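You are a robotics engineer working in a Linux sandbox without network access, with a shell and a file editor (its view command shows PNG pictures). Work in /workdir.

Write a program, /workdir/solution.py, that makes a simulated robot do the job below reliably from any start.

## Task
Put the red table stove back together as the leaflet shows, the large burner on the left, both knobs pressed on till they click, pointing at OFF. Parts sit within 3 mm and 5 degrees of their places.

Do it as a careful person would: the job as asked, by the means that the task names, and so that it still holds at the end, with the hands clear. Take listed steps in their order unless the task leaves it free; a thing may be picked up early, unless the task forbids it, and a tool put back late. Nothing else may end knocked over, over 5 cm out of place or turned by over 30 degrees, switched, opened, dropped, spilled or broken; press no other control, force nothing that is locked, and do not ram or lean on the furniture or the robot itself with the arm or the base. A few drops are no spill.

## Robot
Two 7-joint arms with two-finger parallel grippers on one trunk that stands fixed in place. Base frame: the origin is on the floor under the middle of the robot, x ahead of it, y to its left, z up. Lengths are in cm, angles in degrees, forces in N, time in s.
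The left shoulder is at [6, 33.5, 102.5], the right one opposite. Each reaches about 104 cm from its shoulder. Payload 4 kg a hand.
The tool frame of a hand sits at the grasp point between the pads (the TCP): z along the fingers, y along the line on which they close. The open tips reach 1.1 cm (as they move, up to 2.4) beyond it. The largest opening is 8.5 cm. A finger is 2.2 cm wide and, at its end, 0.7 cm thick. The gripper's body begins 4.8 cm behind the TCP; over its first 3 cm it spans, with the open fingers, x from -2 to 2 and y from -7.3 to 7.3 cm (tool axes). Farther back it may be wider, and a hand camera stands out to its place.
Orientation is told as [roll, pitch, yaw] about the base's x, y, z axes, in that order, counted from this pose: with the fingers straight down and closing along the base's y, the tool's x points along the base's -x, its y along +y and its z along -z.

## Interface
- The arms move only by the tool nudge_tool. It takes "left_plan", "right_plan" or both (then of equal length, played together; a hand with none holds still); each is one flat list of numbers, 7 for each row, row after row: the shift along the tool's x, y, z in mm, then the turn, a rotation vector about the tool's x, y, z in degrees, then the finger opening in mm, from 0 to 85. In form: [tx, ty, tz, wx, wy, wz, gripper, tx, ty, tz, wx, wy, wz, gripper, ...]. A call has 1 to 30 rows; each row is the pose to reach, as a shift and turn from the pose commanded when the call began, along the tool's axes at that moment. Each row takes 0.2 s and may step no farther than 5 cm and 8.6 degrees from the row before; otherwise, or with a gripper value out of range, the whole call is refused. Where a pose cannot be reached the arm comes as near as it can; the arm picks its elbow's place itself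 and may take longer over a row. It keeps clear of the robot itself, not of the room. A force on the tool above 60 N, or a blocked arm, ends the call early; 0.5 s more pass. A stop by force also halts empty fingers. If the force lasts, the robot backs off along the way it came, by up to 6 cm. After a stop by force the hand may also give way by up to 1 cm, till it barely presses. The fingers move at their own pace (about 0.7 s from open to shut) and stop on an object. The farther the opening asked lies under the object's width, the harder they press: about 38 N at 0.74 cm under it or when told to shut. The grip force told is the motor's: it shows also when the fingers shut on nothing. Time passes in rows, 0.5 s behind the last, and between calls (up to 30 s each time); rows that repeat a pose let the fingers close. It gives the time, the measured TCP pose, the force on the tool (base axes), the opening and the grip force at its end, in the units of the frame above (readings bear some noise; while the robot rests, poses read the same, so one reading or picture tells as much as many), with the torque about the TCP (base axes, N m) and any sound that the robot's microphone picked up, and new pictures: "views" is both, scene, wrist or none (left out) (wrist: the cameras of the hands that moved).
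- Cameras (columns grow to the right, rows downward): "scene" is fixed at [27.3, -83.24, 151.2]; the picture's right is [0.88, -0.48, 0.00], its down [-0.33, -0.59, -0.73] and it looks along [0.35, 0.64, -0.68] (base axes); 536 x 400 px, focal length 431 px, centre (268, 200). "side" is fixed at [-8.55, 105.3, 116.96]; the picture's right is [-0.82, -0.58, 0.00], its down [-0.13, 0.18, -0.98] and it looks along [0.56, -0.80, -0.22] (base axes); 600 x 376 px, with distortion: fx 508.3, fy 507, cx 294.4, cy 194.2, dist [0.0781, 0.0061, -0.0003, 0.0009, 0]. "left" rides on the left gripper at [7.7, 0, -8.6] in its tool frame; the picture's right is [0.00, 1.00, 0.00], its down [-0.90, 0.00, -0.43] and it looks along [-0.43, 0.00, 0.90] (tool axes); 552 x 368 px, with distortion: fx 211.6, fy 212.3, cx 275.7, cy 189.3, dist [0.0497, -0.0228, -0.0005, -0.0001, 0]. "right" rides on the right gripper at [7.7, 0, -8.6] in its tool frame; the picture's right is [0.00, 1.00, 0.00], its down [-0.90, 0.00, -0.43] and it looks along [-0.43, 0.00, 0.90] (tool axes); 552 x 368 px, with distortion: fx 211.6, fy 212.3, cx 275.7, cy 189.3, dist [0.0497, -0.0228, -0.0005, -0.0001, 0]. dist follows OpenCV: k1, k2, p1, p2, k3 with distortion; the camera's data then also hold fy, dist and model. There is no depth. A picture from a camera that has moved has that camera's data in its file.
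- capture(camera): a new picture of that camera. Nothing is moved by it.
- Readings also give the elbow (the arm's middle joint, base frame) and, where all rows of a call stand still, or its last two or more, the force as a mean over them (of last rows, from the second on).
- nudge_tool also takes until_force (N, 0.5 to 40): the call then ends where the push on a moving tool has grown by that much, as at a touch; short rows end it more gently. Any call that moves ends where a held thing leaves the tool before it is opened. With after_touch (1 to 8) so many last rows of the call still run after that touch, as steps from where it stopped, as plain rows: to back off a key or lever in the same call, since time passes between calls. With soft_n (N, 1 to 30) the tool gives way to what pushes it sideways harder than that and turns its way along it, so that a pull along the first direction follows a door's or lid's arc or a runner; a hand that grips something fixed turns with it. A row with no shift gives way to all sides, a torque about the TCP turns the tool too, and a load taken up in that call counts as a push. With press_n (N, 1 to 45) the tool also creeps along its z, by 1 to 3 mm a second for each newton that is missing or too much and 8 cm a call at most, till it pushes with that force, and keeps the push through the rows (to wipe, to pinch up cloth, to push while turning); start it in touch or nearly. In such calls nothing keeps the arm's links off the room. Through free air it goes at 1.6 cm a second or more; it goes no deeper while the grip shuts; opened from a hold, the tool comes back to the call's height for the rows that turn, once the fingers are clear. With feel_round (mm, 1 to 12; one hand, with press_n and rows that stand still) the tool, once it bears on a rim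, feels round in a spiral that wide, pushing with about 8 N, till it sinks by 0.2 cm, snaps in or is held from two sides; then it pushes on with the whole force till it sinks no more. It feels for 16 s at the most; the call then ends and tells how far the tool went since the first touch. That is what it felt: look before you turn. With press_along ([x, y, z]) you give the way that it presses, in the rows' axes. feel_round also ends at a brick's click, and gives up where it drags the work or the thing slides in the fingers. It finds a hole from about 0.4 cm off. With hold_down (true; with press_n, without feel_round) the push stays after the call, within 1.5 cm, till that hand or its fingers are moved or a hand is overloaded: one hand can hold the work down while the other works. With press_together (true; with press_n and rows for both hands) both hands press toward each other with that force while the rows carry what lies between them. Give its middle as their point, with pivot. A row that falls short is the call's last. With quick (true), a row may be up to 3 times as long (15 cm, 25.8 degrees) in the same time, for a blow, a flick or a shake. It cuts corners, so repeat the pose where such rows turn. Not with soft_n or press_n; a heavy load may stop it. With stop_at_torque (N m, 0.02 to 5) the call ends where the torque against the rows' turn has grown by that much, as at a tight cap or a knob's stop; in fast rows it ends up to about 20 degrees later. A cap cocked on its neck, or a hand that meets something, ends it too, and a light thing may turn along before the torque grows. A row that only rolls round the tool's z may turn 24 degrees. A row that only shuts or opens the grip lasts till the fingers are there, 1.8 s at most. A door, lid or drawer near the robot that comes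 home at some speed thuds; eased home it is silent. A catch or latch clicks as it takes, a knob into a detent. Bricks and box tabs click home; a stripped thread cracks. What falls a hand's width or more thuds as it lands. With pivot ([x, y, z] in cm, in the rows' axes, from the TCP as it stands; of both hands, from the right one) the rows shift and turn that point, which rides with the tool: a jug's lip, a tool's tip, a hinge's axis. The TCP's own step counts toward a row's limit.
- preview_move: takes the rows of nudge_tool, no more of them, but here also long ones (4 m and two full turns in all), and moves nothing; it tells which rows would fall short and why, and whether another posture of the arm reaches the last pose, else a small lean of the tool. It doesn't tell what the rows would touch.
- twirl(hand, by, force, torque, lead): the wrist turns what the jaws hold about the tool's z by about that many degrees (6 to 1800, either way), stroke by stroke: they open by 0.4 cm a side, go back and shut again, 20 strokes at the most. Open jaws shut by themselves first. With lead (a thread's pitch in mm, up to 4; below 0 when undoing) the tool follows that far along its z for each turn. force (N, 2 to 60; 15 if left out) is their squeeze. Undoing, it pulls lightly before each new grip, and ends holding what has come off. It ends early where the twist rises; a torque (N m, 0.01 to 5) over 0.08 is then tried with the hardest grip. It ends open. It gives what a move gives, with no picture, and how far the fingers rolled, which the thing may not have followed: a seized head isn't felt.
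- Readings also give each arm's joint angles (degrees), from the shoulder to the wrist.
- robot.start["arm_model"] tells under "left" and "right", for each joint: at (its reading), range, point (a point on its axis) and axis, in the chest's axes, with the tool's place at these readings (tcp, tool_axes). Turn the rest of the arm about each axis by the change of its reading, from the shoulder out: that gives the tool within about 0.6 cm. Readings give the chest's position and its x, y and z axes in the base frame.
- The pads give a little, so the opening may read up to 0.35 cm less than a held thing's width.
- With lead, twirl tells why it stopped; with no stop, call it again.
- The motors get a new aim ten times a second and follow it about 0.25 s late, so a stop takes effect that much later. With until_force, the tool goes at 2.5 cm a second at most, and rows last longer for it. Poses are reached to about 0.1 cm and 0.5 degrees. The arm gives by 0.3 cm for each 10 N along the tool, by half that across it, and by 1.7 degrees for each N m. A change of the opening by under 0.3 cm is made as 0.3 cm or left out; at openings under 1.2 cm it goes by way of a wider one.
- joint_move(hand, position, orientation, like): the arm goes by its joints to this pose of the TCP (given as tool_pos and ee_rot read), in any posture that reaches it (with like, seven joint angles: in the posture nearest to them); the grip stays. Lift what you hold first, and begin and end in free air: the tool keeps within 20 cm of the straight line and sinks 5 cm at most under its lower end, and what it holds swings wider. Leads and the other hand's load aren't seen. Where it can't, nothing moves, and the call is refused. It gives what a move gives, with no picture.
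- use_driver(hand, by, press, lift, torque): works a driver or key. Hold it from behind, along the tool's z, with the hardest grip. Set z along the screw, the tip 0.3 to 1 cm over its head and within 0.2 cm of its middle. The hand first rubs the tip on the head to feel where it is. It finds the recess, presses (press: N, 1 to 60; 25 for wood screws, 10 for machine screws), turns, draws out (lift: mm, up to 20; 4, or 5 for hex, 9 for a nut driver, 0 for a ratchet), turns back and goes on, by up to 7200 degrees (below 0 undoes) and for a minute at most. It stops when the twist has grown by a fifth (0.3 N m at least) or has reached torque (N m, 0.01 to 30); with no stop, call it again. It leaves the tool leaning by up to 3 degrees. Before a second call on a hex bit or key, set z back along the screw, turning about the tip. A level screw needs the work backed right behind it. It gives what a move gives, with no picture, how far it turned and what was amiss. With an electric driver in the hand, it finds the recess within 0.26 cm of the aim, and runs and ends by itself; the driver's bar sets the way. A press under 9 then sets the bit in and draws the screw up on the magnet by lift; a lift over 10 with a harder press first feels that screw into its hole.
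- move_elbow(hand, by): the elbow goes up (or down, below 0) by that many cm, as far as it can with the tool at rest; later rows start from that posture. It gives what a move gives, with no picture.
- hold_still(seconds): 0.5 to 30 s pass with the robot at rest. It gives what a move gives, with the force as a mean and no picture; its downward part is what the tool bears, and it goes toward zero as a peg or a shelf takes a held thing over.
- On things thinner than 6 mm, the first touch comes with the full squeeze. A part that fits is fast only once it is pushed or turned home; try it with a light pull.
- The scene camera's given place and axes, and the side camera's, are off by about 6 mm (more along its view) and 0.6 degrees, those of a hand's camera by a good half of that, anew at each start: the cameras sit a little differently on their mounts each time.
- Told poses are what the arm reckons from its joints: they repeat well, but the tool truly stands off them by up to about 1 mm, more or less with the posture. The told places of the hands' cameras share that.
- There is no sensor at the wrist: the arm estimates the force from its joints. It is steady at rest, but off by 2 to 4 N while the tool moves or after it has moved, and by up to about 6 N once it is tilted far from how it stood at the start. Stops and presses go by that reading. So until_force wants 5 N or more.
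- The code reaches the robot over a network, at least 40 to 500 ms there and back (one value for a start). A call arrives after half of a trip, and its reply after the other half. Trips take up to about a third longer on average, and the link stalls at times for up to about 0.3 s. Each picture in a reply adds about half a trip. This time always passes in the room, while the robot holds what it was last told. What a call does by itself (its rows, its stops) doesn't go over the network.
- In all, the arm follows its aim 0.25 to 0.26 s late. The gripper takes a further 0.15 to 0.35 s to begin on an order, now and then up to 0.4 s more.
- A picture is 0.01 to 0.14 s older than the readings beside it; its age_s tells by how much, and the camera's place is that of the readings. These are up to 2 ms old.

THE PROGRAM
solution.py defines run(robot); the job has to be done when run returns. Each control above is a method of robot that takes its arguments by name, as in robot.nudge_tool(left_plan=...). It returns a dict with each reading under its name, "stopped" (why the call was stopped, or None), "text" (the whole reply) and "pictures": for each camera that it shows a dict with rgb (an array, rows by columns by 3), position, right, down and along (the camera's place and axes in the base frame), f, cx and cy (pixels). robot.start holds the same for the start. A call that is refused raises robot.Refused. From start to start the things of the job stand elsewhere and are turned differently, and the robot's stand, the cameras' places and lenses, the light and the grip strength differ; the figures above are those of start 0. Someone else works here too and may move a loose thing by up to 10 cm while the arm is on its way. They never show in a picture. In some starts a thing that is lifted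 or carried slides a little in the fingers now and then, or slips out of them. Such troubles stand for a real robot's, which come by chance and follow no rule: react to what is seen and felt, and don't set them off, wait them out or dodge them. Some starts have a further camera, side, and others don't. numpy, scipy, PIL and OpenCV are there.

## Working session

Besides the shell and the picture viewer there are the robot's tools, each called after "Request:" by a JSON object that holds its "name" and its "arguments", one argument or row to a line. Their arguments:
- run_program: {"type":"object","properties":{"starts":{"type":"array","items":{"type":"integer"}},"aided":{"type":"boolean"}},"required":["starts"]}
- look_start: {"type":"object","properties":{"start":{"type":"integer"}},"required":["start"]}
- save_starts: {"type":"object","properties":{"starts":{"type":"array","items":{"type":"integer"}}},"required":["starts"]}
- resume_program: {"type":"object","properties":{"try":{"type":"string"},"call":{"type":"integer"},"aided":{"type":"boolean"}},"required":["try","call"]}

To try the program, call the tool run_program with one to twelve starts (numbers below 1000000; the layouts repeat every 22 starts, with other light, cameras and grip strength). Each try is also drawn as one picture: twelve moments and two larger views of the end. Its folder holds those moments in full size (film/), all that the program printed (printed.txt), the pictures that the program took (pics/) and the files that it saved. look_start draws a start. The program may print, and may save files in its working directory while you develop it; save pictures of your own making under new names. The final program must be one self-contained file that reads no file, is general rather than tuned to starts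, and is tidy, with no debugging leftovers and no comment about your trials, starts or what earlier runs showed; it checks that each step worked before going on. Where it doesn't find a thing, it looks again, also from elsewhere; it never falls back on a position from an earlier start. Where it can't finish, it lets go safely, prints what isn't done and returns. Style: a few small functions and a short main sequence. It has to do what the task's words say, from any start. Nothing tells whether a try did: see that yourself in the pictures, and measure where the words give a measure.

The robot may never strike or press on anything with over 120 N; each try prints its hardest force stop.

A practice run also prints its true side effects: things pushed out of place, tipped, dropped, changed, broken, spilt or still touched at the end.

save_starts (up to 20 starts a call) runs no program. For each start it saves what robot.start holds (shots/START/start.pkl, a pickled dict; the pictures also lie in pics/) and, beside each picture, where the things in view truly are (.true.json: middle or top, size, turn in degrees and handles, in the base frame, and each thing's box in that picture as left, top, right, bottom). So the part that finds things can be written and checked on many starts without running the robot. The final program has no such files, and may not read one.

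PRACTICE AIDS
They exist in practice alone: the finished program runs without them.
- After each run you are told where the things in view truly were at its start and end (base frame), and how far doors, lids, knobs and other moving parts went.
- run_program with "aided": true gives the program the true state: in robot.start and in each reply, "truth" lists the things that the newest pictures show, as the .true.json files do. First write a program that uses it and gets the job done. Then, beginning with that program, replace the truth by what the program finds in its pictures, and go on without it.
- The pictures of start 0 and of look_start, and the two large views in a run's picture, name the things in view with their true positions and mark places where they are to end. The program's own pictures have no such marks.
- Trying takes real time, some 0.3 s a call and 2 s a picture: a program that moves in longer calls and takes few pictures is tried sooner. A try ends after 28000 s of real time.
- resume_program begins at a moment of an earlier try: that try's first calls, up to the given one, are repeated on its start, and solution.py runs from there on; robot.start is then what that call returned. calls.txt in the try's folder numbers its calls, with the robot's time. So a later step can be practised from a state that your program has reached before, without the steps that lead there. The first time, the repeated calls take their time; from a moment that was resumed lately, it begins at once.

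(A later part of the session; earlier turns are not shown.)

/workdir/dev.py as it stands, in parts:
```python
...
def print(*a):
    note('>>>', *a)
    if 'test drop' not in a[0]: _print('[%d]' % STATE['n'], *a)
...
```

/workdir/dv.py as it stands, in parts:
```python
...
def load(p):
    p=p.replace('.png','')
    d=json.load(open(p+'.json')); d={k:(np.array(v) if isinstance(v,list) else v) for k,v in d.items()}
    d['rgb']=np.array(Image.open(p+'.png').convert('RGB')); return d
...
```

```bash
cd /workdir && sed -n 960,1440p core.py
```

```text
def survey(cell):
    """Looks over the whole table, each time from other places, for the parts that are still to be put on."""
    views, shift = [], (0, 5, -4)[cell.surveys % 3]
    cell.surveys += 1
    for arm in cell.arms:
        for x, y, height, heading, tilt in ((-17, -6, 30, -25, 18), (-17, 16, 32, -10, 15),
                                            (3, 38, 37, 0, 28), (-11, 42, 36, 0, 15)):
            point = apply(cell.stove, np.array([x + shift / 2, (y - shift) * arm.sign, -STOVE_HEIGHT]))
            views.append(cell.look(arm, point, height, heading * arm.sign, tilt))
    kinds = [step.kind for step in cell.steps_left()]
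    cell.loose = merged(cell.loose, spot_parts(cell, views, kinds), kinds)
    cell.leaflet = cell.leaflet or spot_leaflet(cell, views)


# ---------------------------------------------------------------- choosing a grasp

@dataclass
class Plan:
    cost: float
    arm: Arm
    grip: Grip
    tilt: float
    pick_heading: float
    place_heading: float
    goal: np.ndarray


IMPOSSIBLE = 500


def awkwardness(cell, arm, part, pose, stances, opening):
    """A cost for holding the part near that pose in each stance: reach, twist and nearness to other things."""
    points = np.array([apply(hand_pose(stance), hand_hull(opening)) for stance in stances])
    twist, roll = np.abs(wrap(stances[:, 3] - arm.bearing(pose[:3, 3]))), np.abs(stances[:, 5])
    crowded = (stances[:, 1] - cell.park_stance(cell.other(arm))[1]) * arm.sign < 22
    astray = (np.abs(apply(inv(cell.stove), points)[..., 1]) > WORK_HALF_WIDTH).any(axis=1)
    strain = np.maximum(arm.strain(stances), arm.strain(raised(stances, 7)))
    sunk = (cell.ground(points) - points[..., 2]).max(axis=1)
    cost = (0.1 * twist + 0.5 * np.maximum(roll - 20, 0) + 60 * astray + 100 * np.maximum(sunk - 0.15, 0)
            + IMPOSSIBLE * ((twist > 125) | (roll > 55) | crowded | (strain > 0)))
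    for pad, penalty in ((0.2, 150), (0.6, 25), (1.3, 8)):
        tops = cell.surface(points, pad, but=part, axis=pose[:3, 3])
        depth = ((tops > apply(pose, part.kind.hull())[:, 2].min() + 0.4) * (tops + pad - points[..., 2])).max(axis=1)
        cost += penalty * (depth > 0) * (1 + depth / 3)
    return cost


def choose_plan(cell, part, grips, goals, tilts=range(10, 56, 5), best_tilt=15):
    """The easiest way to take the part to one of the goals, if possible one that has not been tried."""
    def costs_at(pose):
        headings = wrap(yaw_of(pose) + np.arange(0, 360, grip.step))
        stances = np.array([grip.stance(pose, heading, tilt) for heading in headings])
        return headings, awkwardness(cell, arm, part, pose, stances, grip.opening)

    plans = []
    for arm, grip, tilt in product(cell.arms, grips, tilts):
        picks, pick_costs = costs_at(part.pose)
        pick_costs += 4 * sum(np.abs(wrap(picks - old.pick_heading)) < 25 for old in part.tried if old.arm is arm)
        for goal in goals:
            places, place_costs = costs_at(goal)
            swing = places - picks[:, None]
            costs = (pick_costs[:, None] + place_costs + 0.02 * np.abs(swing)
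                     + 0.3 * np.abs(wrap(yaw_of(part.pose) + swing - yaw_of(goal), part.kind.period)))
            pick, place = np.unravel_index(costs.argmin(), costs.shape)
            plans.append(Plan(costs.min() + 0.5 * abs(tilt - best_tilt), arm, grip, tilt, picks[pick], places[place], goal))
    return min(plans, key=lambda plan: plan.cost)


def handy_spots(cell, part, near):
    """A few free places for the part on the table, close to the robot and to that point."""
    places = grid(12, 45, 3) + [TABLE_FRONT + 19.5, 0, -STOVE_HEIGHT]
    feet = apply(cell.stove, places[places[:, 0] > TABLE_FRONT + part.kind.radius])
    free = feet[cell.surface(feet, part.kind.radius + 2.5, but=part) <= feet[:, 2] + 0.1]
    return sorted(free, key=lambda foot: norm((foot - near)[:2]) + 1.5 * foot[0])[:3]


# ---------------------------------------------------------------- handling a part

def look_closely(cell, plan, pose, heading, height, aside=0):
    point = pose[:3, 3] + height * UP + aside * toward(heading + 90)
    return cell.look(plan.arm, point, 15.5, heading, plan.tilt)


def aim_at(cell, plan, step):
    """Measures the step's goal from where the hand will put the part."""
    for aside in (0, 3, -3):
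        if step.landmark is None:
            view = look_closely(cell, plan, plan.goal, plan.place_heading, 0, aside)
            label = locate_label(view, cell.stove @ upright(step.spot + LABEL_FROM_SPINDLE), (0.65, 0.6, 0.6))
            axis = None if label is None else label - cell.stove[:3, :3] @ LABEL_FROM_SPINDLE
        else:
            guess = cell.stove @ upright(step.spot + step.landmark_level * UP)
            view = look_closely(cell, plan, guess, plan.place_heading, step.landmark.face[0, 2], aside)
            found = locate([view], step.landmark, guess, lying(0.3), colour=0)
            axis = None if found is None else found[:3, 3]
        if axis is not None:
            cell.aims[step] = make_pose(np.r_[axis[:2], plan.goal[2, 3]], plan.goal[:3, :3])
            return
    raise Setback("its place is not as it should be")


def measure_load(arm):
    """Measures anew how the held part sits in the fingers. Gives how far it has shifted."""
    load, view = arm.load, arm.view()
    pinch = hand_pose(arm.stance * [1, 1, 1, 1, 0, 1])
    pinch[:3, 3] = apply(arm.pose, np.array([0.4, 0, fingertip(arm.width) - 0.4]))
    for play in np.outer((1, 3), load.grip.play):
        pose = locate([view], load.part.kind.shape, arm.pose @ load.gripped, play, pinch, span=0, colour=0)
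        if pose is not None:
            before, load.pose = load.pose, inv(arm.pose) @ pose
            return norm((load.pose - before)[:3, 3])
    return 0


def clear_of(stance, distance):
    """The stance drawn back, up and along the roll of the fingers."""
    return stance + np.r_[-distance * hand_pose(stance * [1, 1, 1, 1, 0, 1])[:3, 2], 0, 0, 0]


def measure_part(cell, plan, part):
    """Measures a lying part from where the hand will grip it. Gives the heading to grip it by."""
    view = look_closely(cell, plan, part.pose, plan.pick_heading, part.kind.height)
    pose = locate([view], part.kind.shape, part.pose, lying(0.5), span=180 if part.kind is KNOB else 20, colour=0)
    turn = 180 if pose is None else wrap(yaw_of(pose) - yaw_of(part.pose))
    if abs(turn) > 25:
        raise Setback("it is not where it was")
    part.pose = pose
    return plan.pick_heading + turn


def pick_up(cell, plan, part):
    """Grips and lifts the part."""
    arm, grip = plan.arm, plan.grip
    part.tried.append(plan)
    heading = measure_part(cell, plan, part) if lean_of(part.pose) < STEEP else plan.pick_heading
    grasp = grip.stance(part.pose, heading, plan.tilt)
    cell.park(cell.other(arm))
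    arm.opening = grip.opening
    cell.travel(arm, clear_of(grasp, 2.5))
    arm.settle(clear_of(grasp, 2.5))
    arm.follow([grasp], pace=0.5, until_force=10)
    if arm.stance[2] > grasp[2] + 0.3:
        raise Setback("the fingers met something")
    arm.grip(grip)
    arm.take(part, grip)
    arm.follow([raised(arm.stance, 1.2)], pace=0.5)
    measure_load(arm)


def let_go(arm):
    grip = arm.load.grip
    arm.unload()
    arm.set_fingers(grip.opening - 0.2 * (grip.width > 1))
    arm.follow([clear_of(arm.stance, 2.5)], pace=1)


def set_down(cell, arm, pose):
    """Puts the held part down on the table in that pose."""
    part, stance = arm.load.part, stance_of(pose @ inv(arm.load.pose))
    cell.carry(arm, stance)
    arm.follow([raised(stance, -0.1 - lean_of(pose) / 50)], pace=0.3, until_force=7)
    let_go(arm)
    part.pose = pose


def put_aside(cell, arm):
    """Sets the held part down on a free spot, as upright as the arm can hold it there."""
    load, level, options = arm.load, stance_of(inv(arm.load.pose)), []
    solid = np.r_[apply(load.pose, load.part.kind.hull()), hand_hull(arm.width)]
    for spot, lean in product(handy_spots(cell, load.part, arm.stance[:3]), range(0, 91, 10)):
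        stances = []
        for heading in range(-120, 121, 20):
            angles = np.r_[heading, level[4] - np.sign(level[4]) * lean, level[5]]
            hand = hand_pose(np.r_[0 * UP, angles])
            stances.append(np.r_[spot - np.r_[(hand @ load.pose)[:2, 3], apply(hand, solid)[:, 2].min()], angles])
        costs = lean + awkwardness(cell, arm, load.part, upright(spot), np.array(stances), load.grip.opening)
        options += zip(costs, stances)
    if not options:
        raise Setback("there is no room to put it down")
    set_down(cell, arm, hand_pose(min(options, key=lambda option: option[0])[1]) @ load.pose)


def sideways(arm, camera_angle, origin):
    """A frame whose z points to the arm's side and whose x is turned that far from upward to forward."""
    x, z = toward(90 - camera_angle)[[0, 2, 1]], toward(90 * arm.sign)
    return make_pose(origin, np.c_[x, np.cross(z, x), z])


def exchange(giver, taker):
    """The hands meet, fingers crossed, and the part changes hands."""
    part, outward = giver.load.part, toward(90 * taker.sign)
    grip = part.kind.other_side.grips[0]
    offer = sideways(giver, 125, MEETING) @ hand_pose(stance_for(giver.load, np.eye(4), 0))
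    grasp = sideways(taker, 35, MEETING - (part.kind.height + 0.3) * outward) @ hand_pose(grip.stance(np.eye(4), 0, 10))
    taker.opening = grip.opening
    taker.glide(upright(12 * outward) @ grasp)
    giver.glide(upright(-12 * outward) @ offer)
    giver.settle(stance_of(offer))
    taker.settle(stance_of(upright(3.5 * outward) @ grasp))
    if taker.follow([stance_of(grasp)], pace=0.5, until_force=12):
        raise Setback("the hands did not meet as they should")
    taker.grip(grip)
    giver.unload()
    part.turn_over()
    taker.take(part, grip)


def hand_over(cell, giver):
    """Passes a part that is held upside down to the other hand, which takes it by its top."""
    taker = cell.other(giver)
    cell.carry(giver, cell.park_stance(giver))
    cell.park(giver)
    try:
        exchange(giver, taker)
    finally:
        for arm in sorted(cell.arms, key=lambda arm: arm.load is not None):
            if not arm.load:
                arm.set_fingers(WIDE_OPEN)
            if arm.stance[1] * arm.sign < 8:
                arm.follow([arm.stance + np.r_[12 * toward(90 * arm.sign), 0, 0, 0]], pace=2)
            arm.glide(hand_pose(cell.park_stance(arm)))
    measure_load(taker)
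    return taker


def stance_for(load, goal, heading):
    """The stance near that heading which holds the part upright at the goal."""
    turn = wrap(heading - stance_of(goal @ inv(load.pose))[3])
    return stance_of(goal @ upright(0 * UP, turn - wrap(turn, load.part.kind.period)) @ inv(load.pose))


def sits(pose, goal, slack=0.3):
    """Whether a part in that pose is in its place."""
    error = inv(goal) @ pose
    return norm(error[:2, 3]) < slack and abs(error[2, 3]) < 0.3 and lean_of(error) < 5


def line_up(arm, goal, heading):
    """Holds the part level, just over its place. Gives the stance in which it will be home."""
    gap = arm.load.part.kind.depth + 0.35
    measure_load(arm)
    for _ in range(3):
        arm.settle(raised(stance_for(arm.load, goal, heading), gap))
        if measure_load(arm) < 0.1:
            break
    arm.settle(raised(stance_for(arm.load, goal, heading), gap))
    return stance_for(arm.load, goal, heading)


def insert(cell, plan, step):
    """Lowers the held part into its place, and presses it on if it has to snap. Further tries are
    aimed a little along the camera's line of sight, which is what a picture tells least well."""
    arm, goal = plan.arm, cell.goal(step)
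    cell.carry(arm, stance_for(arm.load, goal, plan.place_heading))
    clear = arm.stance[2]
    sight = (apply(arm.pose, CAMERA) - goal[:3, 3]) * [1, 1, 0]
    for shift in (0, 0.16, -0.16):
        stance = line_up(arm, upright(shift * sight / norm(sight)) @ goal, plan.place_heading)
        arm.follow([raised(stance, -0.1)], pace=0.25, until_force=7)
        if arm.stance[2] - stance[2] > 0.45 * step.kind.depth:
            arm.press_down(10, 5, feel_round=4)
        measure_load(arm)
        if sits(arm.pose @ arm.load.pose, goal) and (not step.snaps or any(arm.press_down(f, 15) for f in (32, 42))):
            return
        arm.follow([np.r_[arm.stance[:2], clear, arm.stance[3:]]], pace=0.5)
    raise Setback("it did not go in")


def free_hands(cell):
    """Puts down whatever a hand still holds, opens the fingers and lifts them off."""
    for arm in cell.arms:
        with suppress(Setback):
            if arm.load:
                put_aside(cell, arm)
        with suppress(Setback):
            if arm.load:
                arm.follow([raised(arm.stance, -10)], pace=0.5, until_force=7)
                arm.unload()
        if arm.opening < WIDE_OPEN:
            with suppress(Setback):
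                arm.set_fingers(min(arm.width + 1.2, WIDE_OPEN))
            with suppress(Setback):
                arm.follow([raised(arm.stance, 7)], pace=2)


# ---------------------------------------------------------------- the job

def look_around(cell, point, distance, sides):
    """Views of a point by the nearer hand, one from each of these sides."""
    arm = min(cell.arms, key=lambda arm: norm(arm.shoulder - point))
    return [cell.look(arm, point + 0.3 * distance * toward(side), distance, arm.bearing(point), 20) for side in sides]


def is_home(cell, step):
    """Whether the step's part is seen sitting in its place."""
    goal = cell.goal(step)
    for sides in ((-90, 90), (-140, 140)):
        views = look_around(cell, goal[:3, 3] + step.kind.height * UP, 15.5, np.array(sides, float))
        pose = locate(views, step.kind.shape, goal, (0.15, 0.15, 0.02, 0.3, 0.3, 5))
        if pose is not None and sits(pose, goal, 0.4) and abs(wrap(yaw_of(pose) - yaw_of(goal), step.kind.period)) < 4.5:
            return True
    return False


def resting_places(cell, part, solid, leans, scatter, yaws=0):
    """Shifts and turns, drawn at random, that lay these points of a part at rest round where it was."""
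    random, count = np.random.default_rng(0), len(leans)
    turns = (Rotation.from_rotvec(leans[:, None] * toward(random.uniform(0, 360, count)), degrees=True)
             * Rotation.from_rotvec(random.uniform(0, yaws, (count, 1)) * UP, degrees=True))
    feet = part.middle + scatter * random.normal(size=(count, 3)) - turns.apply(part.kind.height / 2 * UP)
    points = apply(make_pose(feet, turns.as_matrix()), solid)
    low, high = ((floor - points[..., 2]).max(axis=1) for floor in (cell.ground(points, -1), cell.surface(points, 0, part)))
    feet[:, 2] += low + (high - low) * random.uniform(-0.3, 1, count).clip(0)
    return np.c_[feet, turns.as_rotvec(degrees=True)]


def ways_to_lie(cell, views, kind, places):
    """The poses in which the views may show a part of that kind, each with its evidence."""
    starts = fittest(lambda changes: likeness(views, kind.shape, motion(changes)), places, np.r_[0.3, 0.3, 0.3, 5, 5, 0])
    for index, start in enumerate(starts):
        if any(norm(start[:3] - other[:3]) < 0.5 for other in starts[:index]):
            continue
        pose = locate(views, kind.shape, motion(start), (0.3, 0.3, 0.3, 4, 4, 8), span=180)
        if pose is None:
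            continue
        ground = cell.ground(pose[:3, 3])
        if abs(pose[2, 3] - ground) < 0.8 and lean_of(pose) < 15:
            flat = locate(views, kind.shape, upright(np.r_[pose[:2, 3], ground], yaw_of(pose)), lying(0.2))
            if flat is not None:
                yield 1.25 * evidence(views, kind.shape, flat), Part(kind, flat)
        if pose[2, 3] > ground + 0.1:
            yield evidence(views, kind.shape, pose), Part(kind, upright(-0.08 * UP) @ pose)


def toppled_knob(cell, views, part):
    """A knob on its side shows no marks: it is fitted into the dark patch that it makes in each view."""
    def darkness(changes):
        return np.mean([view.colour_match(KNOB_BODY, motion(changes)) for view in views], axis=0)

    places = resting_places(cell, part, KNOB_BODY[:, :3], np.linspace(88, 132, 40000), 4, yaws=360)
    best = fittest(darkness, places, np.r_[0.2, 0.2, 0.04, 6, 6, 6])[:1]
    return [Part(KNOB, motion(best[0]))] if darkness(best)[0] > 0.88 else []


def sightings_of(cell, views, part):
    """How the views show a part that was last known near here, the likeliest way first."""
    places = np.r_[resting_places(cell, part, part.kind.hull(), np.zeros(12000), 4),
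                   resting_places(cell, part, part.kind.hull(), np.linspace(2, 80, 36000), 1.8)]
    finds = [find for kind in (part.kind, part.kind.other_side) if kind for find in ways_to_lie(cell, views, kind, places)]
    ways = [way for weight, way in sorted(finds, key=lambda find: -find[0]) if weight > 11 * len(views)]
    return ways + (toppled_knob(cell, views, part) if part.kind is KNOB else [])


def search(cell, part, turn):
    """Looks for a part round where it was, from the side that is away from the stove."""
    x, y, _ = apply(inv(cell.stove), part.middle)
    outward = yaw_of(cell.stove) + (90 * np.sign(y) if abs(y) - STOVE_HALF[1] > -x - STOVE_HALF[0] else 180)
    point = np.r_[part.middle[:2], cell.ground(part.middle) + part.kind.height]
    views = look_around(cell, point, 17 + part.kind.radius, outward + turn + np.array([-70, 0, 70]))
    twins = [other for other in cell.parts() if other.kind.name == part.kind.name and other is not part]
    for way in sightings_of(cell, views, part):
        if all(norm(way.middle - twin.middle) > 1.5 for twin in twins):
            part.kind, part.pose, part.in_doubt = way.kind, way.pose, False
            return


def find(cell, step, turn):
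    """The loose part for this step. One that is in doubt is looked for where it was, then everywhere."""
    def choice():
        return max((part for part in cell.loose if part.kind.name == step.kind.name), default=None,
                   key=lambda part: (part.in_doubt, part.pose[1, 3] * step.spot[1]))

    for everywhere in (False, True):
        if everywhere:
            survey(cell)
        part = choice()
        if part and part.in_doubt:
            search(cell, part, turn + 40 * everywhere)
        if part and not part.in_doubt:
            return part
    raise Setback("it was not found")


def set_right(cell, part):
    """Puts a part that has fallen over upright on the table."""
    if part.kind.upside_down and lean_of(part.pose) > 45:
        part.turn_over()
    tilts = range(0, 46, 5) if part.kind.upside_down else range(-65, 150, 10)
    plan = choose_plan(cell, part, part.kind.turning_grips or part.kind.grips, [part.pose], tilts, best_tilt=5)
    pick_up(cell, plan, part)
    put_aside(cell, hand_over(cell, plan.arm) if part.kind.upside_down else plan.arm)
    part.in_doubt = True
    cell.park(plan.arm)


def bring_nearer(cell, part, plan):
    """Moves a part that is hard to take to its goal to a handier spot. Gives the plan from there on."""
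    spots = [upright(spot, yaw_of(plan.goal)) for spot in handy_spots(cell, part, (part.middle + plan.goal[:3, 3]) / 2)]
    detour = spots and plan.cost > IMPOSSIBLE / 5 and choose_plan(cell, part, part.kind.turning_grips or part.kind.grips, spots)
    if not detour or detour.cost > plan.cost - 60:
        return plan
    pick_up(cell, detour, part)
    set_down(cell, detour.arm, upright(detour.goal[:3, 3], yaw_of(part.pose) + detour.place_heading - detour.pick_heading))
    return choose_plan(cell, part, part.kind.grips, [plan.goal])


def put_on(cell, step, part):
    """One try at putting the part in its place."""
    if not step.snaps and sits(part.pose, cell.goal(step)) and is_home(cell, step):
        return
    plan = bring_nearer(cell, part, choose_plan(cell, part, step.kind.grips, [cell.goal(step)]))
    if norm((part.pose - plan.goal)[:2, 3]) > 2 * part.kind.radius + 2:
        aim_at(cell, plan, step)
    pick_up(cell, plan, part)
    insert(cell, plan, step)
    let_go(plan.arm)
    if not is_home(cell, step):
        raise Setback("it does not sit right")


def install(cell, step):
    """Does one step, looking again after each setback."""
    for count in range(ATTEMPTS):
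        part = None
        try:
            part = find(cell, step, turn=40 * (count % 3 - 1))
            if part.kind.upside_down or lean_of(part.pose) > STEEP:
                print(f"{step.name}: it has fallen over; setting it right")
                set_right(cell, part)
                continue
            put_on(cell, step, part)
            cell.loose.remove(part)
            cell.placed[step] = Part(step.kind, cell.goal(step))
            return
        except Setback as setback:
            print(f"{step.name}: {setback}; looking again")
            free_hands(cell)
            if part:
                part.in_doubt = True
    raise GiveUp(f"the {step.name} could not be put on")


def get_ready(cell):
    """Unfolds the arms, finds the stove and calibrates the hand cameras on it."""
    views = []
    for arm in cell.arms:
        arm.unfold()
    for arm in cell.arms:
        view = arm.view()
        balance_colours(arm, view)
        views.append(arm.redrawn(view))
    find_stove(cell, views)
    for arm in cell.arms:
        calibrate(cell, arm)


def stand_back(cell):
    free_hands(cell)
    for arm in cell.arms:
        with suppress(Setback):
            if cell.stove is not None:
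                cell.park(arm)


def run(robot):
    cell = Cell(robot, leaflet_steps())
    try:
        get_ready(cell)
        for step in cell.steps:
            install(cell, step)
    except (GiveUp, Setback, robot.Refused) as reason:
        print(f"Stopping: {reason}")
    stand_back(cell)
    left = [step.name for step in cell.steps_left()]
    print("Not done: " + ", ".join(left) if left else "The stove is together.")
```

```bash
cd /workdir && cat dev.py lg.sh mk.sh rv.py; ./lg.sh 023_start313 280 390 200
```

```text
# ================= dev hooks (not part of the final program)
import pickle, time, sys
np.set_printoptions(precision=2, suppress=True, linewidth=200)
LOG = dict(views=[], fits=[], calls=[], truth=[])
LINES = []
STATE = dict(truth=[], n=0, t=0)
_print = print
def note(*a):
    open('live.txt', 'a').write('[%d %.0fs] ' % (STATE['n'], STATE['t']) + ' '.join(str(x) for x in a) + '\n')
    LINES.append('[%d %.0fs] ' % (STATE['n'], STATE['t']) + ' '.join(str(x) for x in a))
def print(*a):
    note('>>>', *a)
    if 'test drop' not in a[0]: _print('[%d]' % STATE['n'], *a)
class Spy:
    def __init__(s, robot): s._r = robot; s.start = robot.start; s.Refused = robot.Refused
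    def __getattr__(s, name):
        def call(**kw):
            w0 = time.time(); r = getattr(s._r, name)(**kw); STATE[name] = STATE.get(name, 0) + time.time() - w0; STATE['n'] += 1; STATE['t'] = r.get('time', STATE['t'])
            tr = r.get('truth')
            if tr:
                tr = tr['things'] if isinstance(tr, dict) else tr; names = {t['name'] for t in tr}
                STATE['truth'] = tr + [t for t in STATE['truth'] if t['name'] not in names or ('knob' in t['name'] and sum(u['name'] == t['name'] for u in tr) < 2 and min(norm(np.array(u['centre']) - t['centre']) for u in tr if u['name'] == t['name']) > 5)]
                STATE['truth'] = STATE['truth'][:22]
            if name == 'joint_move': note('  swing', kw['hand'], np.round(kw['position']), np.round(r[kw['hand'] + '_joint angles']))
            if sys._getframe(2).f_code.co_name == 'glide':
                h = [k for k in kw if 'plan' in k][0][:-5]; note('  glide', h, np.round(r[h + '_tool_pos'], 1), np.round(r[h + '_joint angles']), r[h + '_elbow'])
            ex = [l for l in r['text'].split('\n') if l and not l.startswith(('left_', 'right_', 'chest', 'time')) and 'joints allow' not in l]
            opts = {k: v for k, v in kw.items() if 'plan' not in k and k != 'press_along'}
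            if name == 'move_elbow': ex = ['ELBOW']
            if ex and name != 'capture': note('  text', opts, [e[:95] for e in ex])
            LOG['calls'].append((name, kw, {k: v for k, v in r.items() if k not in ('pictures', 'truth')}))
            return r
        return call
_vi = View.__init__
def _view_init(s, picture, mount, balance, hidden):
    _vi(s, picture, mount, balance, hidden); s.id = len(LOG['views'])
    LOG['views'].append(dict(position=picture['position'], along=picture['along'], mount=mount, balance=balance, hidden=hidden, truth=STATE['truth'], call=STATE['n']))
View.__init__ = _view_init
def _kinds(): return list(dict.fromkeys(k for s in _steps() for k in (s.kind, s.kind.other_side) if k))
_steps, _install = leaflet_steps, install
def install(cell, step):
    if any(w in step.name for w in __SKIP__): return
    try: _install(cell, step)
    except GiveUp as e:
        if not DROP['on']: raise
        print('GAVE UP %s' % e)
def _name(shape):
    for k in _kinds():
        if k.shape is shape: return k.name + '^' * k.upside_down, k
    for n, s in SEATS.items():
        if s is shape: return n + ' seat', None
    return 'rim', None
def _true(kind, p):
    c = [t for t in STATE['truth'] if (kind.name in t['name'] and not (kind is KNOB and 'bezel' in t['name']))]
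    return min(c, key=lambda t: norm(np.array(t['centre']) - p)) if c else None
def _err(kind, pose):
    mid = apply(pose, UP * kind.height / 2); t = _true(kind, mid)
    if t is None: return ''
    off = {90: 45, 360: 90}.get(kind.period, 0)
    return 'err %s yaw %.1f lean %.1f/%s' % (mid - t['centre'], wrap(yaw_of(pose) - t['yaw'] - off, kind.period), lean_of(pose), t['tilt'])
_fit, _locate, _last = fit, locate, []
def fit(*a):
    r = _fit(*a); _last.append(r); return r
def locate(views, shape, guess, spread, pivot=None, span=20, **kw):
    del _last[:]; r = _locate(views, shape, guess, spread, pivot, span, **kw)
    p, share, _ = max(_last, key=lambda x: x[1] + (r is not None and x[0] is r)); name, kind = _name(shape); who = sys._getframe(1).f_code.co_name.replace('measure_load', 'in_hand')
    sc = likeness(views, shape, p[None])[0]; col = views[0].colour_match(shape.face, p)
    LOG['fits'].append(dict(views=[v.id for v in views], name=name, shape=(shape.rims, shape.face, shape.spokes, shape.marks), pose=p, share=share, spread=spread, pivot=pivot, span=span, kw=kw, who=who, score=sc, guess=guess, ok=r is not None))
    if who not in ('sightings', 'ways_to_lie'):
        note('  fit', who, name, 'v%d' % views[0].id, 'sc %.2f sh %.2f col %.1f' % (sc, share, col), 'mv', (p - guess)[:3, 3], _err(kind, p) if kind else '', '' if r is not None else 'NONE')
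    return r
def _wrap(name, show):
    f = globals()[name]
    def g(*a, **k):
        t0 = time.process_time(); r = f(*a, **k); show(r, time.process_time() - t0, *a); return r
    globals()[name] = g
_wrap('calibrate', lambda r, t, cell, arm: note('calib', arm.side, arm.mount, cell.stove[:3, 3], '%.2f' % yaw_of(cell.stove), arm.balance))
_wrap('survey', lambda r, t, cell, *a: note('survey %.1fs' % t, cell.leaflet, len(cell.loose), [(p.kind.name, p.pose[:3, 3].round(1).tolist(), _err(p.kind, p.pose)) for p in cell.loose if _true(p.kind, p.pose[:3, 3]) is None or norm(apply(p.pose, UP * p.kind.height / 2) - _true(p.kind, p.pose[:3, 3])['centre']) > .4]))
_wrap('choose_plan', lambda p, t, cell, part, *a: note('PLAN', part.kind.name, 'cost %.0f' % p.cost, p.arm.side, 'tilt', p.tilt, 'h %.0f->%.0f' % (p.pick_heading, p.place_heading), 'roll', p.grip.roll, '%.1fs' % t))
_wrap('search', lambda r, t, cell, part, *a: note('  search %.0fs' % t, part.kind.name, 'DOUBT' if part.in_doubt else 'UD'[1 - part.kind.upside_down], _err(part.kind, part.pose), part.middle))
_wrap('exchange', lambda r, t, g, a: note('  exchanged', a.width, a.reading[a.side + '_contact_force'], g.reading[g.side + '_contact_force']))
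_wrap('aim_at', lambda g, t, cell, plan, step: note('  aim', (cell.goal(step) - plan.goal)[:3, 3]))
_follow = Arm.follow
def _f(s, stances, pace=4.0, **o):
    r = _follow(s, stances, pace, **o); e = s.stance - stances[-1]
    if (o and r) or norm(e[:3]) > .4 or norm(e[3:]) > 1.5: note('  follow', sys._getframe(1).f_code.co_name, o, 'off', e, 'F', s.reading[s.side + '_contact_force'], 'w', s.width)
    return r
Arm.follow = _f
DROP = dict(on=__DROP__, armed=None, rng=np.random.default_rng(__SEED__), done=set())
def _drop(arm):
    part = arm.load.part; grip = arm.load.grip; DROP['armed'] = None; DROP['done'].add(DROP['step']); arm.unload(); arm.set_fingers(grip.opening)
    note('DROP', part.kind.name, part.pose[:3, 3]); raise Setback('test drop')
def _edge_drop(cell, step, part):
    rng = np.random.default_rng([__SEED__, len(DROP['done']), int(abs(part.pose[0, 3]))]); r = part.kind.radius; h = STOVE_HALF + rng.uniform(0.1, 0.8 * r)
    feet = [np.array([-h[0], y, 0]) for y in np.arange(-19, 20, 2.) if r > 4 or rng.random() < .5] + [np.array([x, s * h[1], 0]) for x in np.arange(-9, 8, 2.) for s in (-1, 1)]
    feet = apply(cell.stove, np.array(feet))
    gap = [min(min(norm(f[:2] - p.pose[:2, 3]) - p.kind.radius - r for p in cell.parts() if p is not part), 3) - 0.02 * norm(f - part.pose[:3, 3]) for f in feet]
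    goal = upright(feet[np.argmax(gap)], yaw_of(part.pose))
    plan = choose_plan(cell, part, part.kind.turning_grips or part.kind.grips, [goal]); arm = plan.arm
    pick_up(cell, plan, part)
    cell.carry(arm, stance_of(upright(goal[:3, 3], yaw_of(part.pose) + plan.place_heading - plan.pick_heading) @ inv(arm.load.pose)))
    _drop(arm)
_put_on, _line_up, _carry = put_on, line_up, Cell.carry
def put_on(cell, step, part):
    DROP['step'] = step
    if DROP['on'] == 2 and step not in DROP['done']: _edge_drop(cell, step, part)
    if DROP['on'] and step not in DROP['done'] and not DROP['armed']:
        DROP['rng'] = np.random.default_rng([__SEED__, len(DROP['done']), int(abs(part.pose[0, 3]))]); DROP['armed'] = DROP['rng'].choice(['carry', 'carry', 'carry', 'hover'])
    return _put_on(cell, step, part)
def line_up(arm, goal, heading):
    r = _line_up(arm, goal, heading)
    if DROP['armed'] == 'hover': _drop(arm)
    return r
def _f2(s, stances, pace=4.0, **o):
    if DROP['armed'] == 'carry' and sys._getframe(1).f_code.co_name == 'carry':
        path = np.array([s.stance, *stances]); m = np.r_[0, np.cumsum(norm(np.diff(path[:, :3], axis=0), axis=1) + 1e-6)]
        cut = np.linspace(0, DROP['rng'].random() ** .6 * m[-1], 60)[1:]
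        _follow(s, list(np.transpose([np.interp(cut, m, c) for c in path.T])), pace); _drop(s)
    r = _follow(s, stances, pace, **o); e = s.stance - stances[-1]
    if (o and r) or norm(e[:3]) > .4 or norm(e[3:]) > 1.5: note('  follow', sys._getframe(1).f_code.co_name, o, 'off', e, 'F', s.reading[s.side + '_contact_force'], 'w', s.width)
    return r
Arm.follow = _f2
_ALL = _kinds()
class _P(pickle.Pickler):
    def persistent_id(s, o): return _ALL.index(o) if isinstance(o, Kind) else 'robot' if isinstance(o, Spy) else o.__name__ if isinstance(o, type) and globals().get(o.__name__) is o and o.__name__ != 'Rotation' else None
def _dump(cell):
    for a in cell.arms: a.reading = {k: v for k, v in a.reading.items() if k not in ('pictures', 'truth')}
    _P(open('state_%d.pkl' % STATE['n'], 'wb')).dump((cell, DROP, STATE['truth']))
def _load(robot, path):
    u = pickle.Unpickler(open(path, 'rb')); u.persistent_load = lambda i: robot if i == 'robot' else globals()[i] if isinstance(i, str) else _ALL[i]
    cell, drop, STATE['truth'] = u.load(); DROP['done'] = drop['done']; STATE['n'] = int(path.split('_')[-1][:-4]); return cell
_find = find
def find(cell, *a, **k):
    if STATE['n'] > STATE.setdefault('n0', STATE['n']) + __CAP__: raise GiveUp('dev cap')
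    _dump(cell); return _find(cell, *a, **k)
_run = run
if __RESUME__:
    def _run(robot):
        global Cell, get_ready
        cell = _load(robot, '/workdir/runs/' + __RESUME__); cell.steps, steps = cell.steps_left(), cell.steps
        Cell, get_ready = lambda *a: cell, lambda cell: None
        _run0(robot)
_run0 = run
def run(robot):
    w0 = time.time()
    try: _run(Spy(robot))
    finally:
        note('wall %.0f cpu %.0f' % (time.time() - w0, time.process_time()), {k: round(v) for k, v in STATE.items() if k not in ('truth', 'n', 't', 'n0')})
        open('log.txt', 'w').write('\n'.join(LINES) + '\n'); pickle.dump(LOG, open('log.pkl', 'wb'))
#!/bin/bash
# lg.sh run from to
awk -F'[][ ]' -v a=$2 -v b=$3 '$2>=a && $2<=b' runs/$1/log.txt | sed 's/burner //; s/drip //; s/yaw -\?0.0 //; s/np.float64//g; s/  */ /g' | cut -c1-${4:-190}
#!/bin/bash
# mk.sh [drop 0/1/2] [seed] [skip list] [resume state: 021_start5/state_12.pkl]
cd /workdir; (cat core.py; sed "s/__DROP__/${1:-0}/g; s/__CAP__/${CAP:-620}/g; s/__SEED__/${2:-0}/g; s/__SKIP__/${3:-[]}/g; s#__RESUME__#'$4'#g" dev.py) > solution.py; python3 -c "import solution"
"""Offline access to a run's views. usage: rv.py run out view...  (draws fits of those views)"""
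import sys, glob, json, pickle, numpy as np, cv2
from PIL import Image
import core
from core import *
np.set_printoptions(precision=2,suppress=True,linewidth=200)
KINDS={k.name:k for k in dict.fromkeys(s.kind for s in leaflet_steps())}
def rundir(r):
    g=glob.glob(f'runs/{r}') or sorted(glob.glob(f'runs/{r}*')); return g[0]
class Run:
    def __init__(s,r):
        s.d=rundir(r); s.L=pickle.load(open(s.d+'/log.pkl','rb')); s.cache={}
        s.pics=[(f,json.load(open(f))) for f in sorted(glob.glob(s.d+'/pics/*.json')) if 'true' not in f and ('left' in f or 'right' in f)]
        s.order={}; k=-1; last=None; s.files=[]
        for v in s.L['views']:
            if v['call']!=last:
                j=k+1
                while j<len(s.pics) and norm(np.array(s.pics[j][1]['position'])-v['position'])>0.02: j+=1
                if j<len(s.pics): k=j
            last=v['call']; s.files.append(s.pics[k])
    def picture(s,i):
        f,c=s.files[i]; c=dict(c); c['rgb']=np.array(Image.open(f[:-5]+'.png').convert('RGB')); return c
    def view(s,i):
        v=s.L['views'][i]; w=View(s.picture(i),v['mount'],v['balance'],v['hidden']); w.id=i; w.truth=v['truth']; return w
def crop(v,centre,half,size=300,shape=None,pose=None,mask=True,gain=1,extra=()):
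    c=v.pixel(np.array(centre[:3])); h=half*v.picture['f']/((centre[:3]-v.eye)@v.axes[2]); k=size/2/h
    M=np.array([[k,0,size/2-k*c[0]],[0,k,size/2-k*c[1]]])
    im=v.rgb*gain
    if mask: im=im+(1-v.seen[...,None])*np.float32([0,0,60])
    im=np.uint8(np.clip(cv2.warpAffine(np.float32(im),M,(size,size),flags=cv2.INTER_CUBIC),0,255))
    for sh,po,col in ([(shape,pose,(0,255,0))] if shape is not None else [])+list(extra):
        P,_=v.outline(np.r_[sh.rims,sh.spokes],po)
        for q in v.pixel(P)@M[:,:2].T+M[:,2]: cv2.circle(im,(int(round(q[0]*16)),int(round(q[1]*16))),14,col,-1,cv2.LINE_AA,4)
    return im
def label(im,t):
    cv2.putText(im,t,(3,12),0,0.42,(255,255,0),1,cv2.LINE_AA); return im
def tile(ims,cols,out):
    h,w=max(i.shape[0] for i in ims),max(i.shape[1] for i in ims); W=np.zeros((h*((len(ims)+cols-1)//cols),w*cols,3),np.uint8)
    for k,i in enumerate(ims): W[k//cols*h:k//cols*h+i.shape[0],k%cols*w:k%cols*w+i.shape[1]]=i
    Image.fromarray(W).save(out)
def shape_of(name):
    if name in KINDS: return KINDS[name].shape
    if 'seat' in name: return SEATS[name.split()[0]]
if __name__=='__main__':
    R=Run(sys.argv[1]); ims=[]
    for i in map(int,sys.argv[3:]):
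        v=R.view(i); fs=[f for f in R.L['fits'] if i in f['views'] and f['who']!='sightings']
        if not fs: ims.append(label(cv2.resize(R.picture(i)['rgb'],(320,213)),f'v{i}'))
        for f in fs[:2]:
            sh=Shape(*f['shape']) if 'shape' in f else shape_of(f['name']); r=np.abs(sh.rims[:,:2]).max() if sh else 7
            ims.append(label(crop(v,f['pose'][:3,3]+UP,r*1.25+1.2,320,sh,f['pose']),f"v{i} {f['who']} {f['name']} {f['share']:.2f}"))
    tile(ims,4,sys.argv[2])
[280 556s] fit is_home small cap v103 sc 0.47 sh 0.89 col 0.6 mv [-0.02 -0.01 -0. ] err [ 0.07 -0.16 0.02] lean 0.0/0 
[280 556s] PLAN large pan support cost 5 left tilt 15 h -20->-45 roll 0 0.4s
[283 564s] fit aim_at rim v105 sc 0.67 sh 1.00 col 0.9 mv [-0.02 0.28 0. ] 
[283 564s] aim [-0.02 0.28 0. ]
[285 568s] fit measure_part large pan support v106 sc 0.51 sh 0.90 col 0.9 mv [0.05 0.04 0. ] err [-0.05 0.07 0.07] yaw -0.4 lean 0.0/0 
[291 578s] fit in_hand large pan support v107 sc 0.44 sh 0.95 col 0.9 mv [-0.01 0.02 0.02] err [-0.01 0.03 0.05] yaw -0.2 lean 0.5/0 
[292 586s] follow carry {} off [0. 0.03 1.11 0.09 0.45 1.18] F [-0.8, 5.5, 8.9] w 0.63
[293 586s] fit in_hand large pan support v108 sc 0.13 sh 0.41 col 0.3 mv [-0.57 0.84 -0.87] err [ 1.13 -4.04 2.4 ] yaw -11.2 lean 10.4/45 NONE
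[293 586s] fit in_hand large pan support v108 sc 0.25 sh 0.52 col 0.4 mv [-0.03 0.41 -2.34] err [ 2.07 -4.13 0.9 ] yaw -0.5 lean 13.4/45 NONE
[294 588s] text {} ['stopped in row 5 (left hand): the held thing left the tool; the commanded pose is now the measu']
[294 588s] >>> large pan support: it slipped out of the fingers; looking again
[302 599s] search 9s large pan support DOUBT err [ 1.27 -17.11 8.16] yaw 9.9 lean 0.6/4 [76.57 5.59 85.36]
[319 635s] survey 5.5s ((15.0), (-20.0), (13.5)) 6 [('large pan support', [75.0, 22.6, 74.0], 'err [-0.29 -0.07 -0.43] yaw 2.0 lean 0.0/4'), ('bezel', [96.9, -24.0, 74.0], 'err [39.03 13.84 0.02] lean
[326 650s] search 11s large pan support D err [-0.11 0.01 -0.14] yaw 0.5 lean 4.2/4 [75.19 22.71 77.06]
[326 650s] PLAN large pan support cost 7 left tilt 15 h -55->-45 roll 0 0.2s
[328 664s] fit measure_part large pan support v123 sc 0.45 sh 0.90 col 1.0 mv [ 0.04 -0. -0. ] err [-0.07 0.01 -0.14] yaw 0.4 lean 4.2/4 
[333 672s] fit in_hand large pan support v124 sc 0.42 sh 0.79 col 0.9 mv [-0.31 0.28 -0.98] err [-0.07 -0.19 0.16] yaw -2.6 lean 4.6/4 
[335 678s] fit in_hand large pan support v125 sc 0.12 sh 0.38 col 0.3 mv [-0.82 0.84 -1.22] err [ 8.67 -8.44 0.83] yaw 21.9 lean 12.4/124 NONE
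[335 678s] fit in_hand large pan support v125 sc 0.24 sh 0.53 col 0.4 mv [-0.55 0.77 -2.08] err [ 9.31 -8.1 -0.13] yaw 31.1 lean 19.5/124 NONE
[339 684s] fit in_hand large pan support v126 sc 0.35 sh 0.46 col 0.9 mv [-0.39 0.19 -0.41] err [ 9.72 -9.17 0.09] yaw 8.8 lean 3.9/138 NONE
[339 684s] fit in_hand large pan support v126 sc 0.29 sh 0.54 col 0.8 mv [-0.28 0.38 0.1 ] err [ 9.79 -8.77 0.58] yaw 11.6 lean 5.9/138 NONE
[341 688s] fit in_hand large pan support v127 sc 0.19 sh 0.47 col 0.6 mv [-0. -0.03 -0.02] err [ 9.81 -9.48 0.12] yaw 9.0 lean 3.0/140 NONE
[341 688s] fit in_hand large pan support v127 sc 0.47 sh 0.58 col 0.9 mv [-0.28 0.35 0.44] err [ 9.5 -8.95 0.58] yaw 11.1 lean 6.2/140 NONE
[347 697s] fit is_home large pan support v128 sc 0.19 sh 0.47 col 0.3 mv [-0.49 -0.17 0. ] err [ 5.21 -14.56 3.17] yaw -0.7 lean 0.0/91 NONE
[351 702s] fit is_home large pan support v130 sc 0.17 sh 0.47 col 0.3 mv [-0.23 -0.48 -0. ] err [ 5.46 -14.86 3.17] yaw 11.4 lean 0.0/91 NONE
[351 702s] >>> large pan support: it does not sit right; looking again
[357 710s] search 10s large pan support DOUBT err [ 5.67 -14.31 3.04] yaw 11.8 lean 0.6/91 [76.77 5.69 82.94]
[374 746s] survey 6.3s ((15.0), (-20.0), (13.5)) 6 [('bezel', [96.7, -16.4, 74.0], 'err [38.83 21.44 0.02] lean 0.0/0'), ('large pan support', [76.8, 5.7, 80.2], 'err [ 5.67 -14.31 3.04] yaw 11.8 lean
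[381 761s] search 12s large pan support DOUBT err [ 5.67 -14.31 3.04] yaw 11.8 lean 0.6/91 [76.77 5.69 82.94]
[381 761s] >>> large pan support: it was not found; looking again
[387 780s] search 12s large pan support DOUBT err [ 5.67 -14.31 3.04] yaw 11.8 lean 0.6/91 [76.77 5.69 82.94]
```

```bash
cd /workdir && python3 rv.py 023_start313 tmp/a.png 106 107 108 123 124 125 126 128 && python3 - <<'E'
import pickle,numpy as np
np.set_printoptions(precision=2,suppress=True,linewidth=200)
L=pickle.load(open('runs/023_start313/log.pkl','rb'))
for i in list(range(286,296))+list(range(328,346)):
    n,kw,r=L['calls'][i]
    print(i+1,n,{k:(len(v)//7 if 'plan' in k else v) for k,v in kw.items()},r.get('left_tool_pos'),r.get('left_ee_rot'),r.get('left_contact_force'),r.get('left_gripper_width'),r.get('left_grip_force'),r.get('stopped'))
E
```

```text
287 nudge_tool {'left_plan': 4} [79.82, 38.67, 82.92] [0.0, 15.0, 160.3] [3.0, 2.0, -1.5] 2.64 0.1 None
288 nudge_tool {'left_plan': 8, 'until_force': 10} [79.81, 38.62, 80.48] [0.0, 15.0, 160.8] [0.4, 3.9, 1.7] 2.64 0.1 None
289 nudge_tool {'left_plan': 3} [79.81, 38.61, 80.49] [0.0, 15.0, 160.7] [0.9, 3.3, 2.1] 0.57 29.0 None
290 nudge_tool {'left_plan': 6} [79.85, 38.63, 81.67] [0.0, 14.8, 160.8] [-0.1, 2.4, -5.5] 0.57 29.2 None
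291 capture {'camera': 'left'} None None None None None None
292 nudge_tool {'left_plan': 27} [72.65, 9.75, 93.26] [-1.3, 15.7, 134.8] [-0.8, 5.5, 8.9] 0.63 29.0 None
293 capture {'camera': 'left'} None None None None None None
294 nudge_tool {'left_plan': 9} [72.42, 9.75, 89.05] [0.5, 15.1, 135.1] [0.1, 0.5, -1.2] 0.0 21.7 stopped in row 5 (left hand): the held thing left the tool; the commanded pose is now the measured one
295 nudge_tool {'left_plan': 3} [72.42, 9.76, 89.07] [0.5, 15.1, 135.1] [-0.2, 0.4, -1.2] 1.2 0.1 None
296 nudge_tool {'left_plan': 7} [72.37, 9.79, 96.06] [0.5, 15.2, 135.1] [0.3, 1.5, -0.6] 1.2 0.1 None
329 nudge_tool {'left_plan': 4} [72.21, 27.69, 83.31] [4.1, 13.5, 126.1] [0.3, 0.7, 2.5] 2.55 0.1 None
330 nudge_tool {'left_plan': 8, 'until_force': 10} [72.1, 27.54, 80.91] [4.1, 13.5, 126.6] [1.1, 0.8, 1.5] 2.55 0.1 None
331 nudge_tool {'left_plan': 3} [72.11, 27.54, 80.93] [4.0, 13.5, 126.6] [0.9, 0.8, 1.6] 0.57 29.2 None
332 nudge_tool {'left_plan': 6} [72.11, 27.5, 82.21] [4.0, 13.5, 126.6] [-0.9, 0.5, -0.9] 0.57 29.3 None
333 capture {'camera': 'left'} None None None None None None
334 nudge_tool {'left_plan': 19} [73.41, 9.74, 92.92] [0.9, 17.1, 137.0] [-1.4, 5.7, -0.6] 0.6 28.4 None
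335 capture {'camera': 'left'} None None None None None None
336 nudge_tool {'left_plan': 8} [72.63, 9.61, 88.82] [2.1, 17.7, 137.8] [1.0, 4.2, 2.3] 0.57 28.5 None
337 nudge_tool {'left_plan': 4} [72.64, 9.65, 88.8] [1.9, 17.7, 137.6] [0.6, 4.4, 1.7] 0.57 28.9 None
338 nudge_tool {'left_plan': 4} [72.73, 9.75, 88.78] [1.3, 17.4, 137.9] [-1.2, 2.1, -1.9] 0.51 28.3 None
339 capture {'camera': 'left'} None None None None None None
340 nudge_tool {'left_plan': 9, 'until_force': 7} [72.72, 9.76, 87.48] [1.2, 16.9, 137.2] [-0.7, 4.8, -0.3] 0.57 27.7 None
341 capture {'camera': 'left'} None None None None None None
342 nudge_tool {'left_plan': 3} [72.79, 9.66, 87.47] [1.2, 17.4, 137.2] [1.4, -0.8, 0.8] 2.61 0.2 None
343 nudge_tool {'left_plan': 6} [72.84, 9.76, 90.01] [1.2, 17.4, 137.2] [-0.3, 1.5, -1.5] 2.61 0.1 None
344 nudge_tool {'left_plan': 7} [72.79, 2.52, 90.55] [0.4, 19.8, 158.7] [0.2, 4.5, -0.3] 8.52 0.0 None
345 capture {'camera': 'left'} None None None None None None
346 nudge_tool {'left_plan': 6} [72.73, 11.82, 90.65] [-0.1, 20.0, 158.5] [1.6, -0.3, -0.2] 8.52 0.0 None
```

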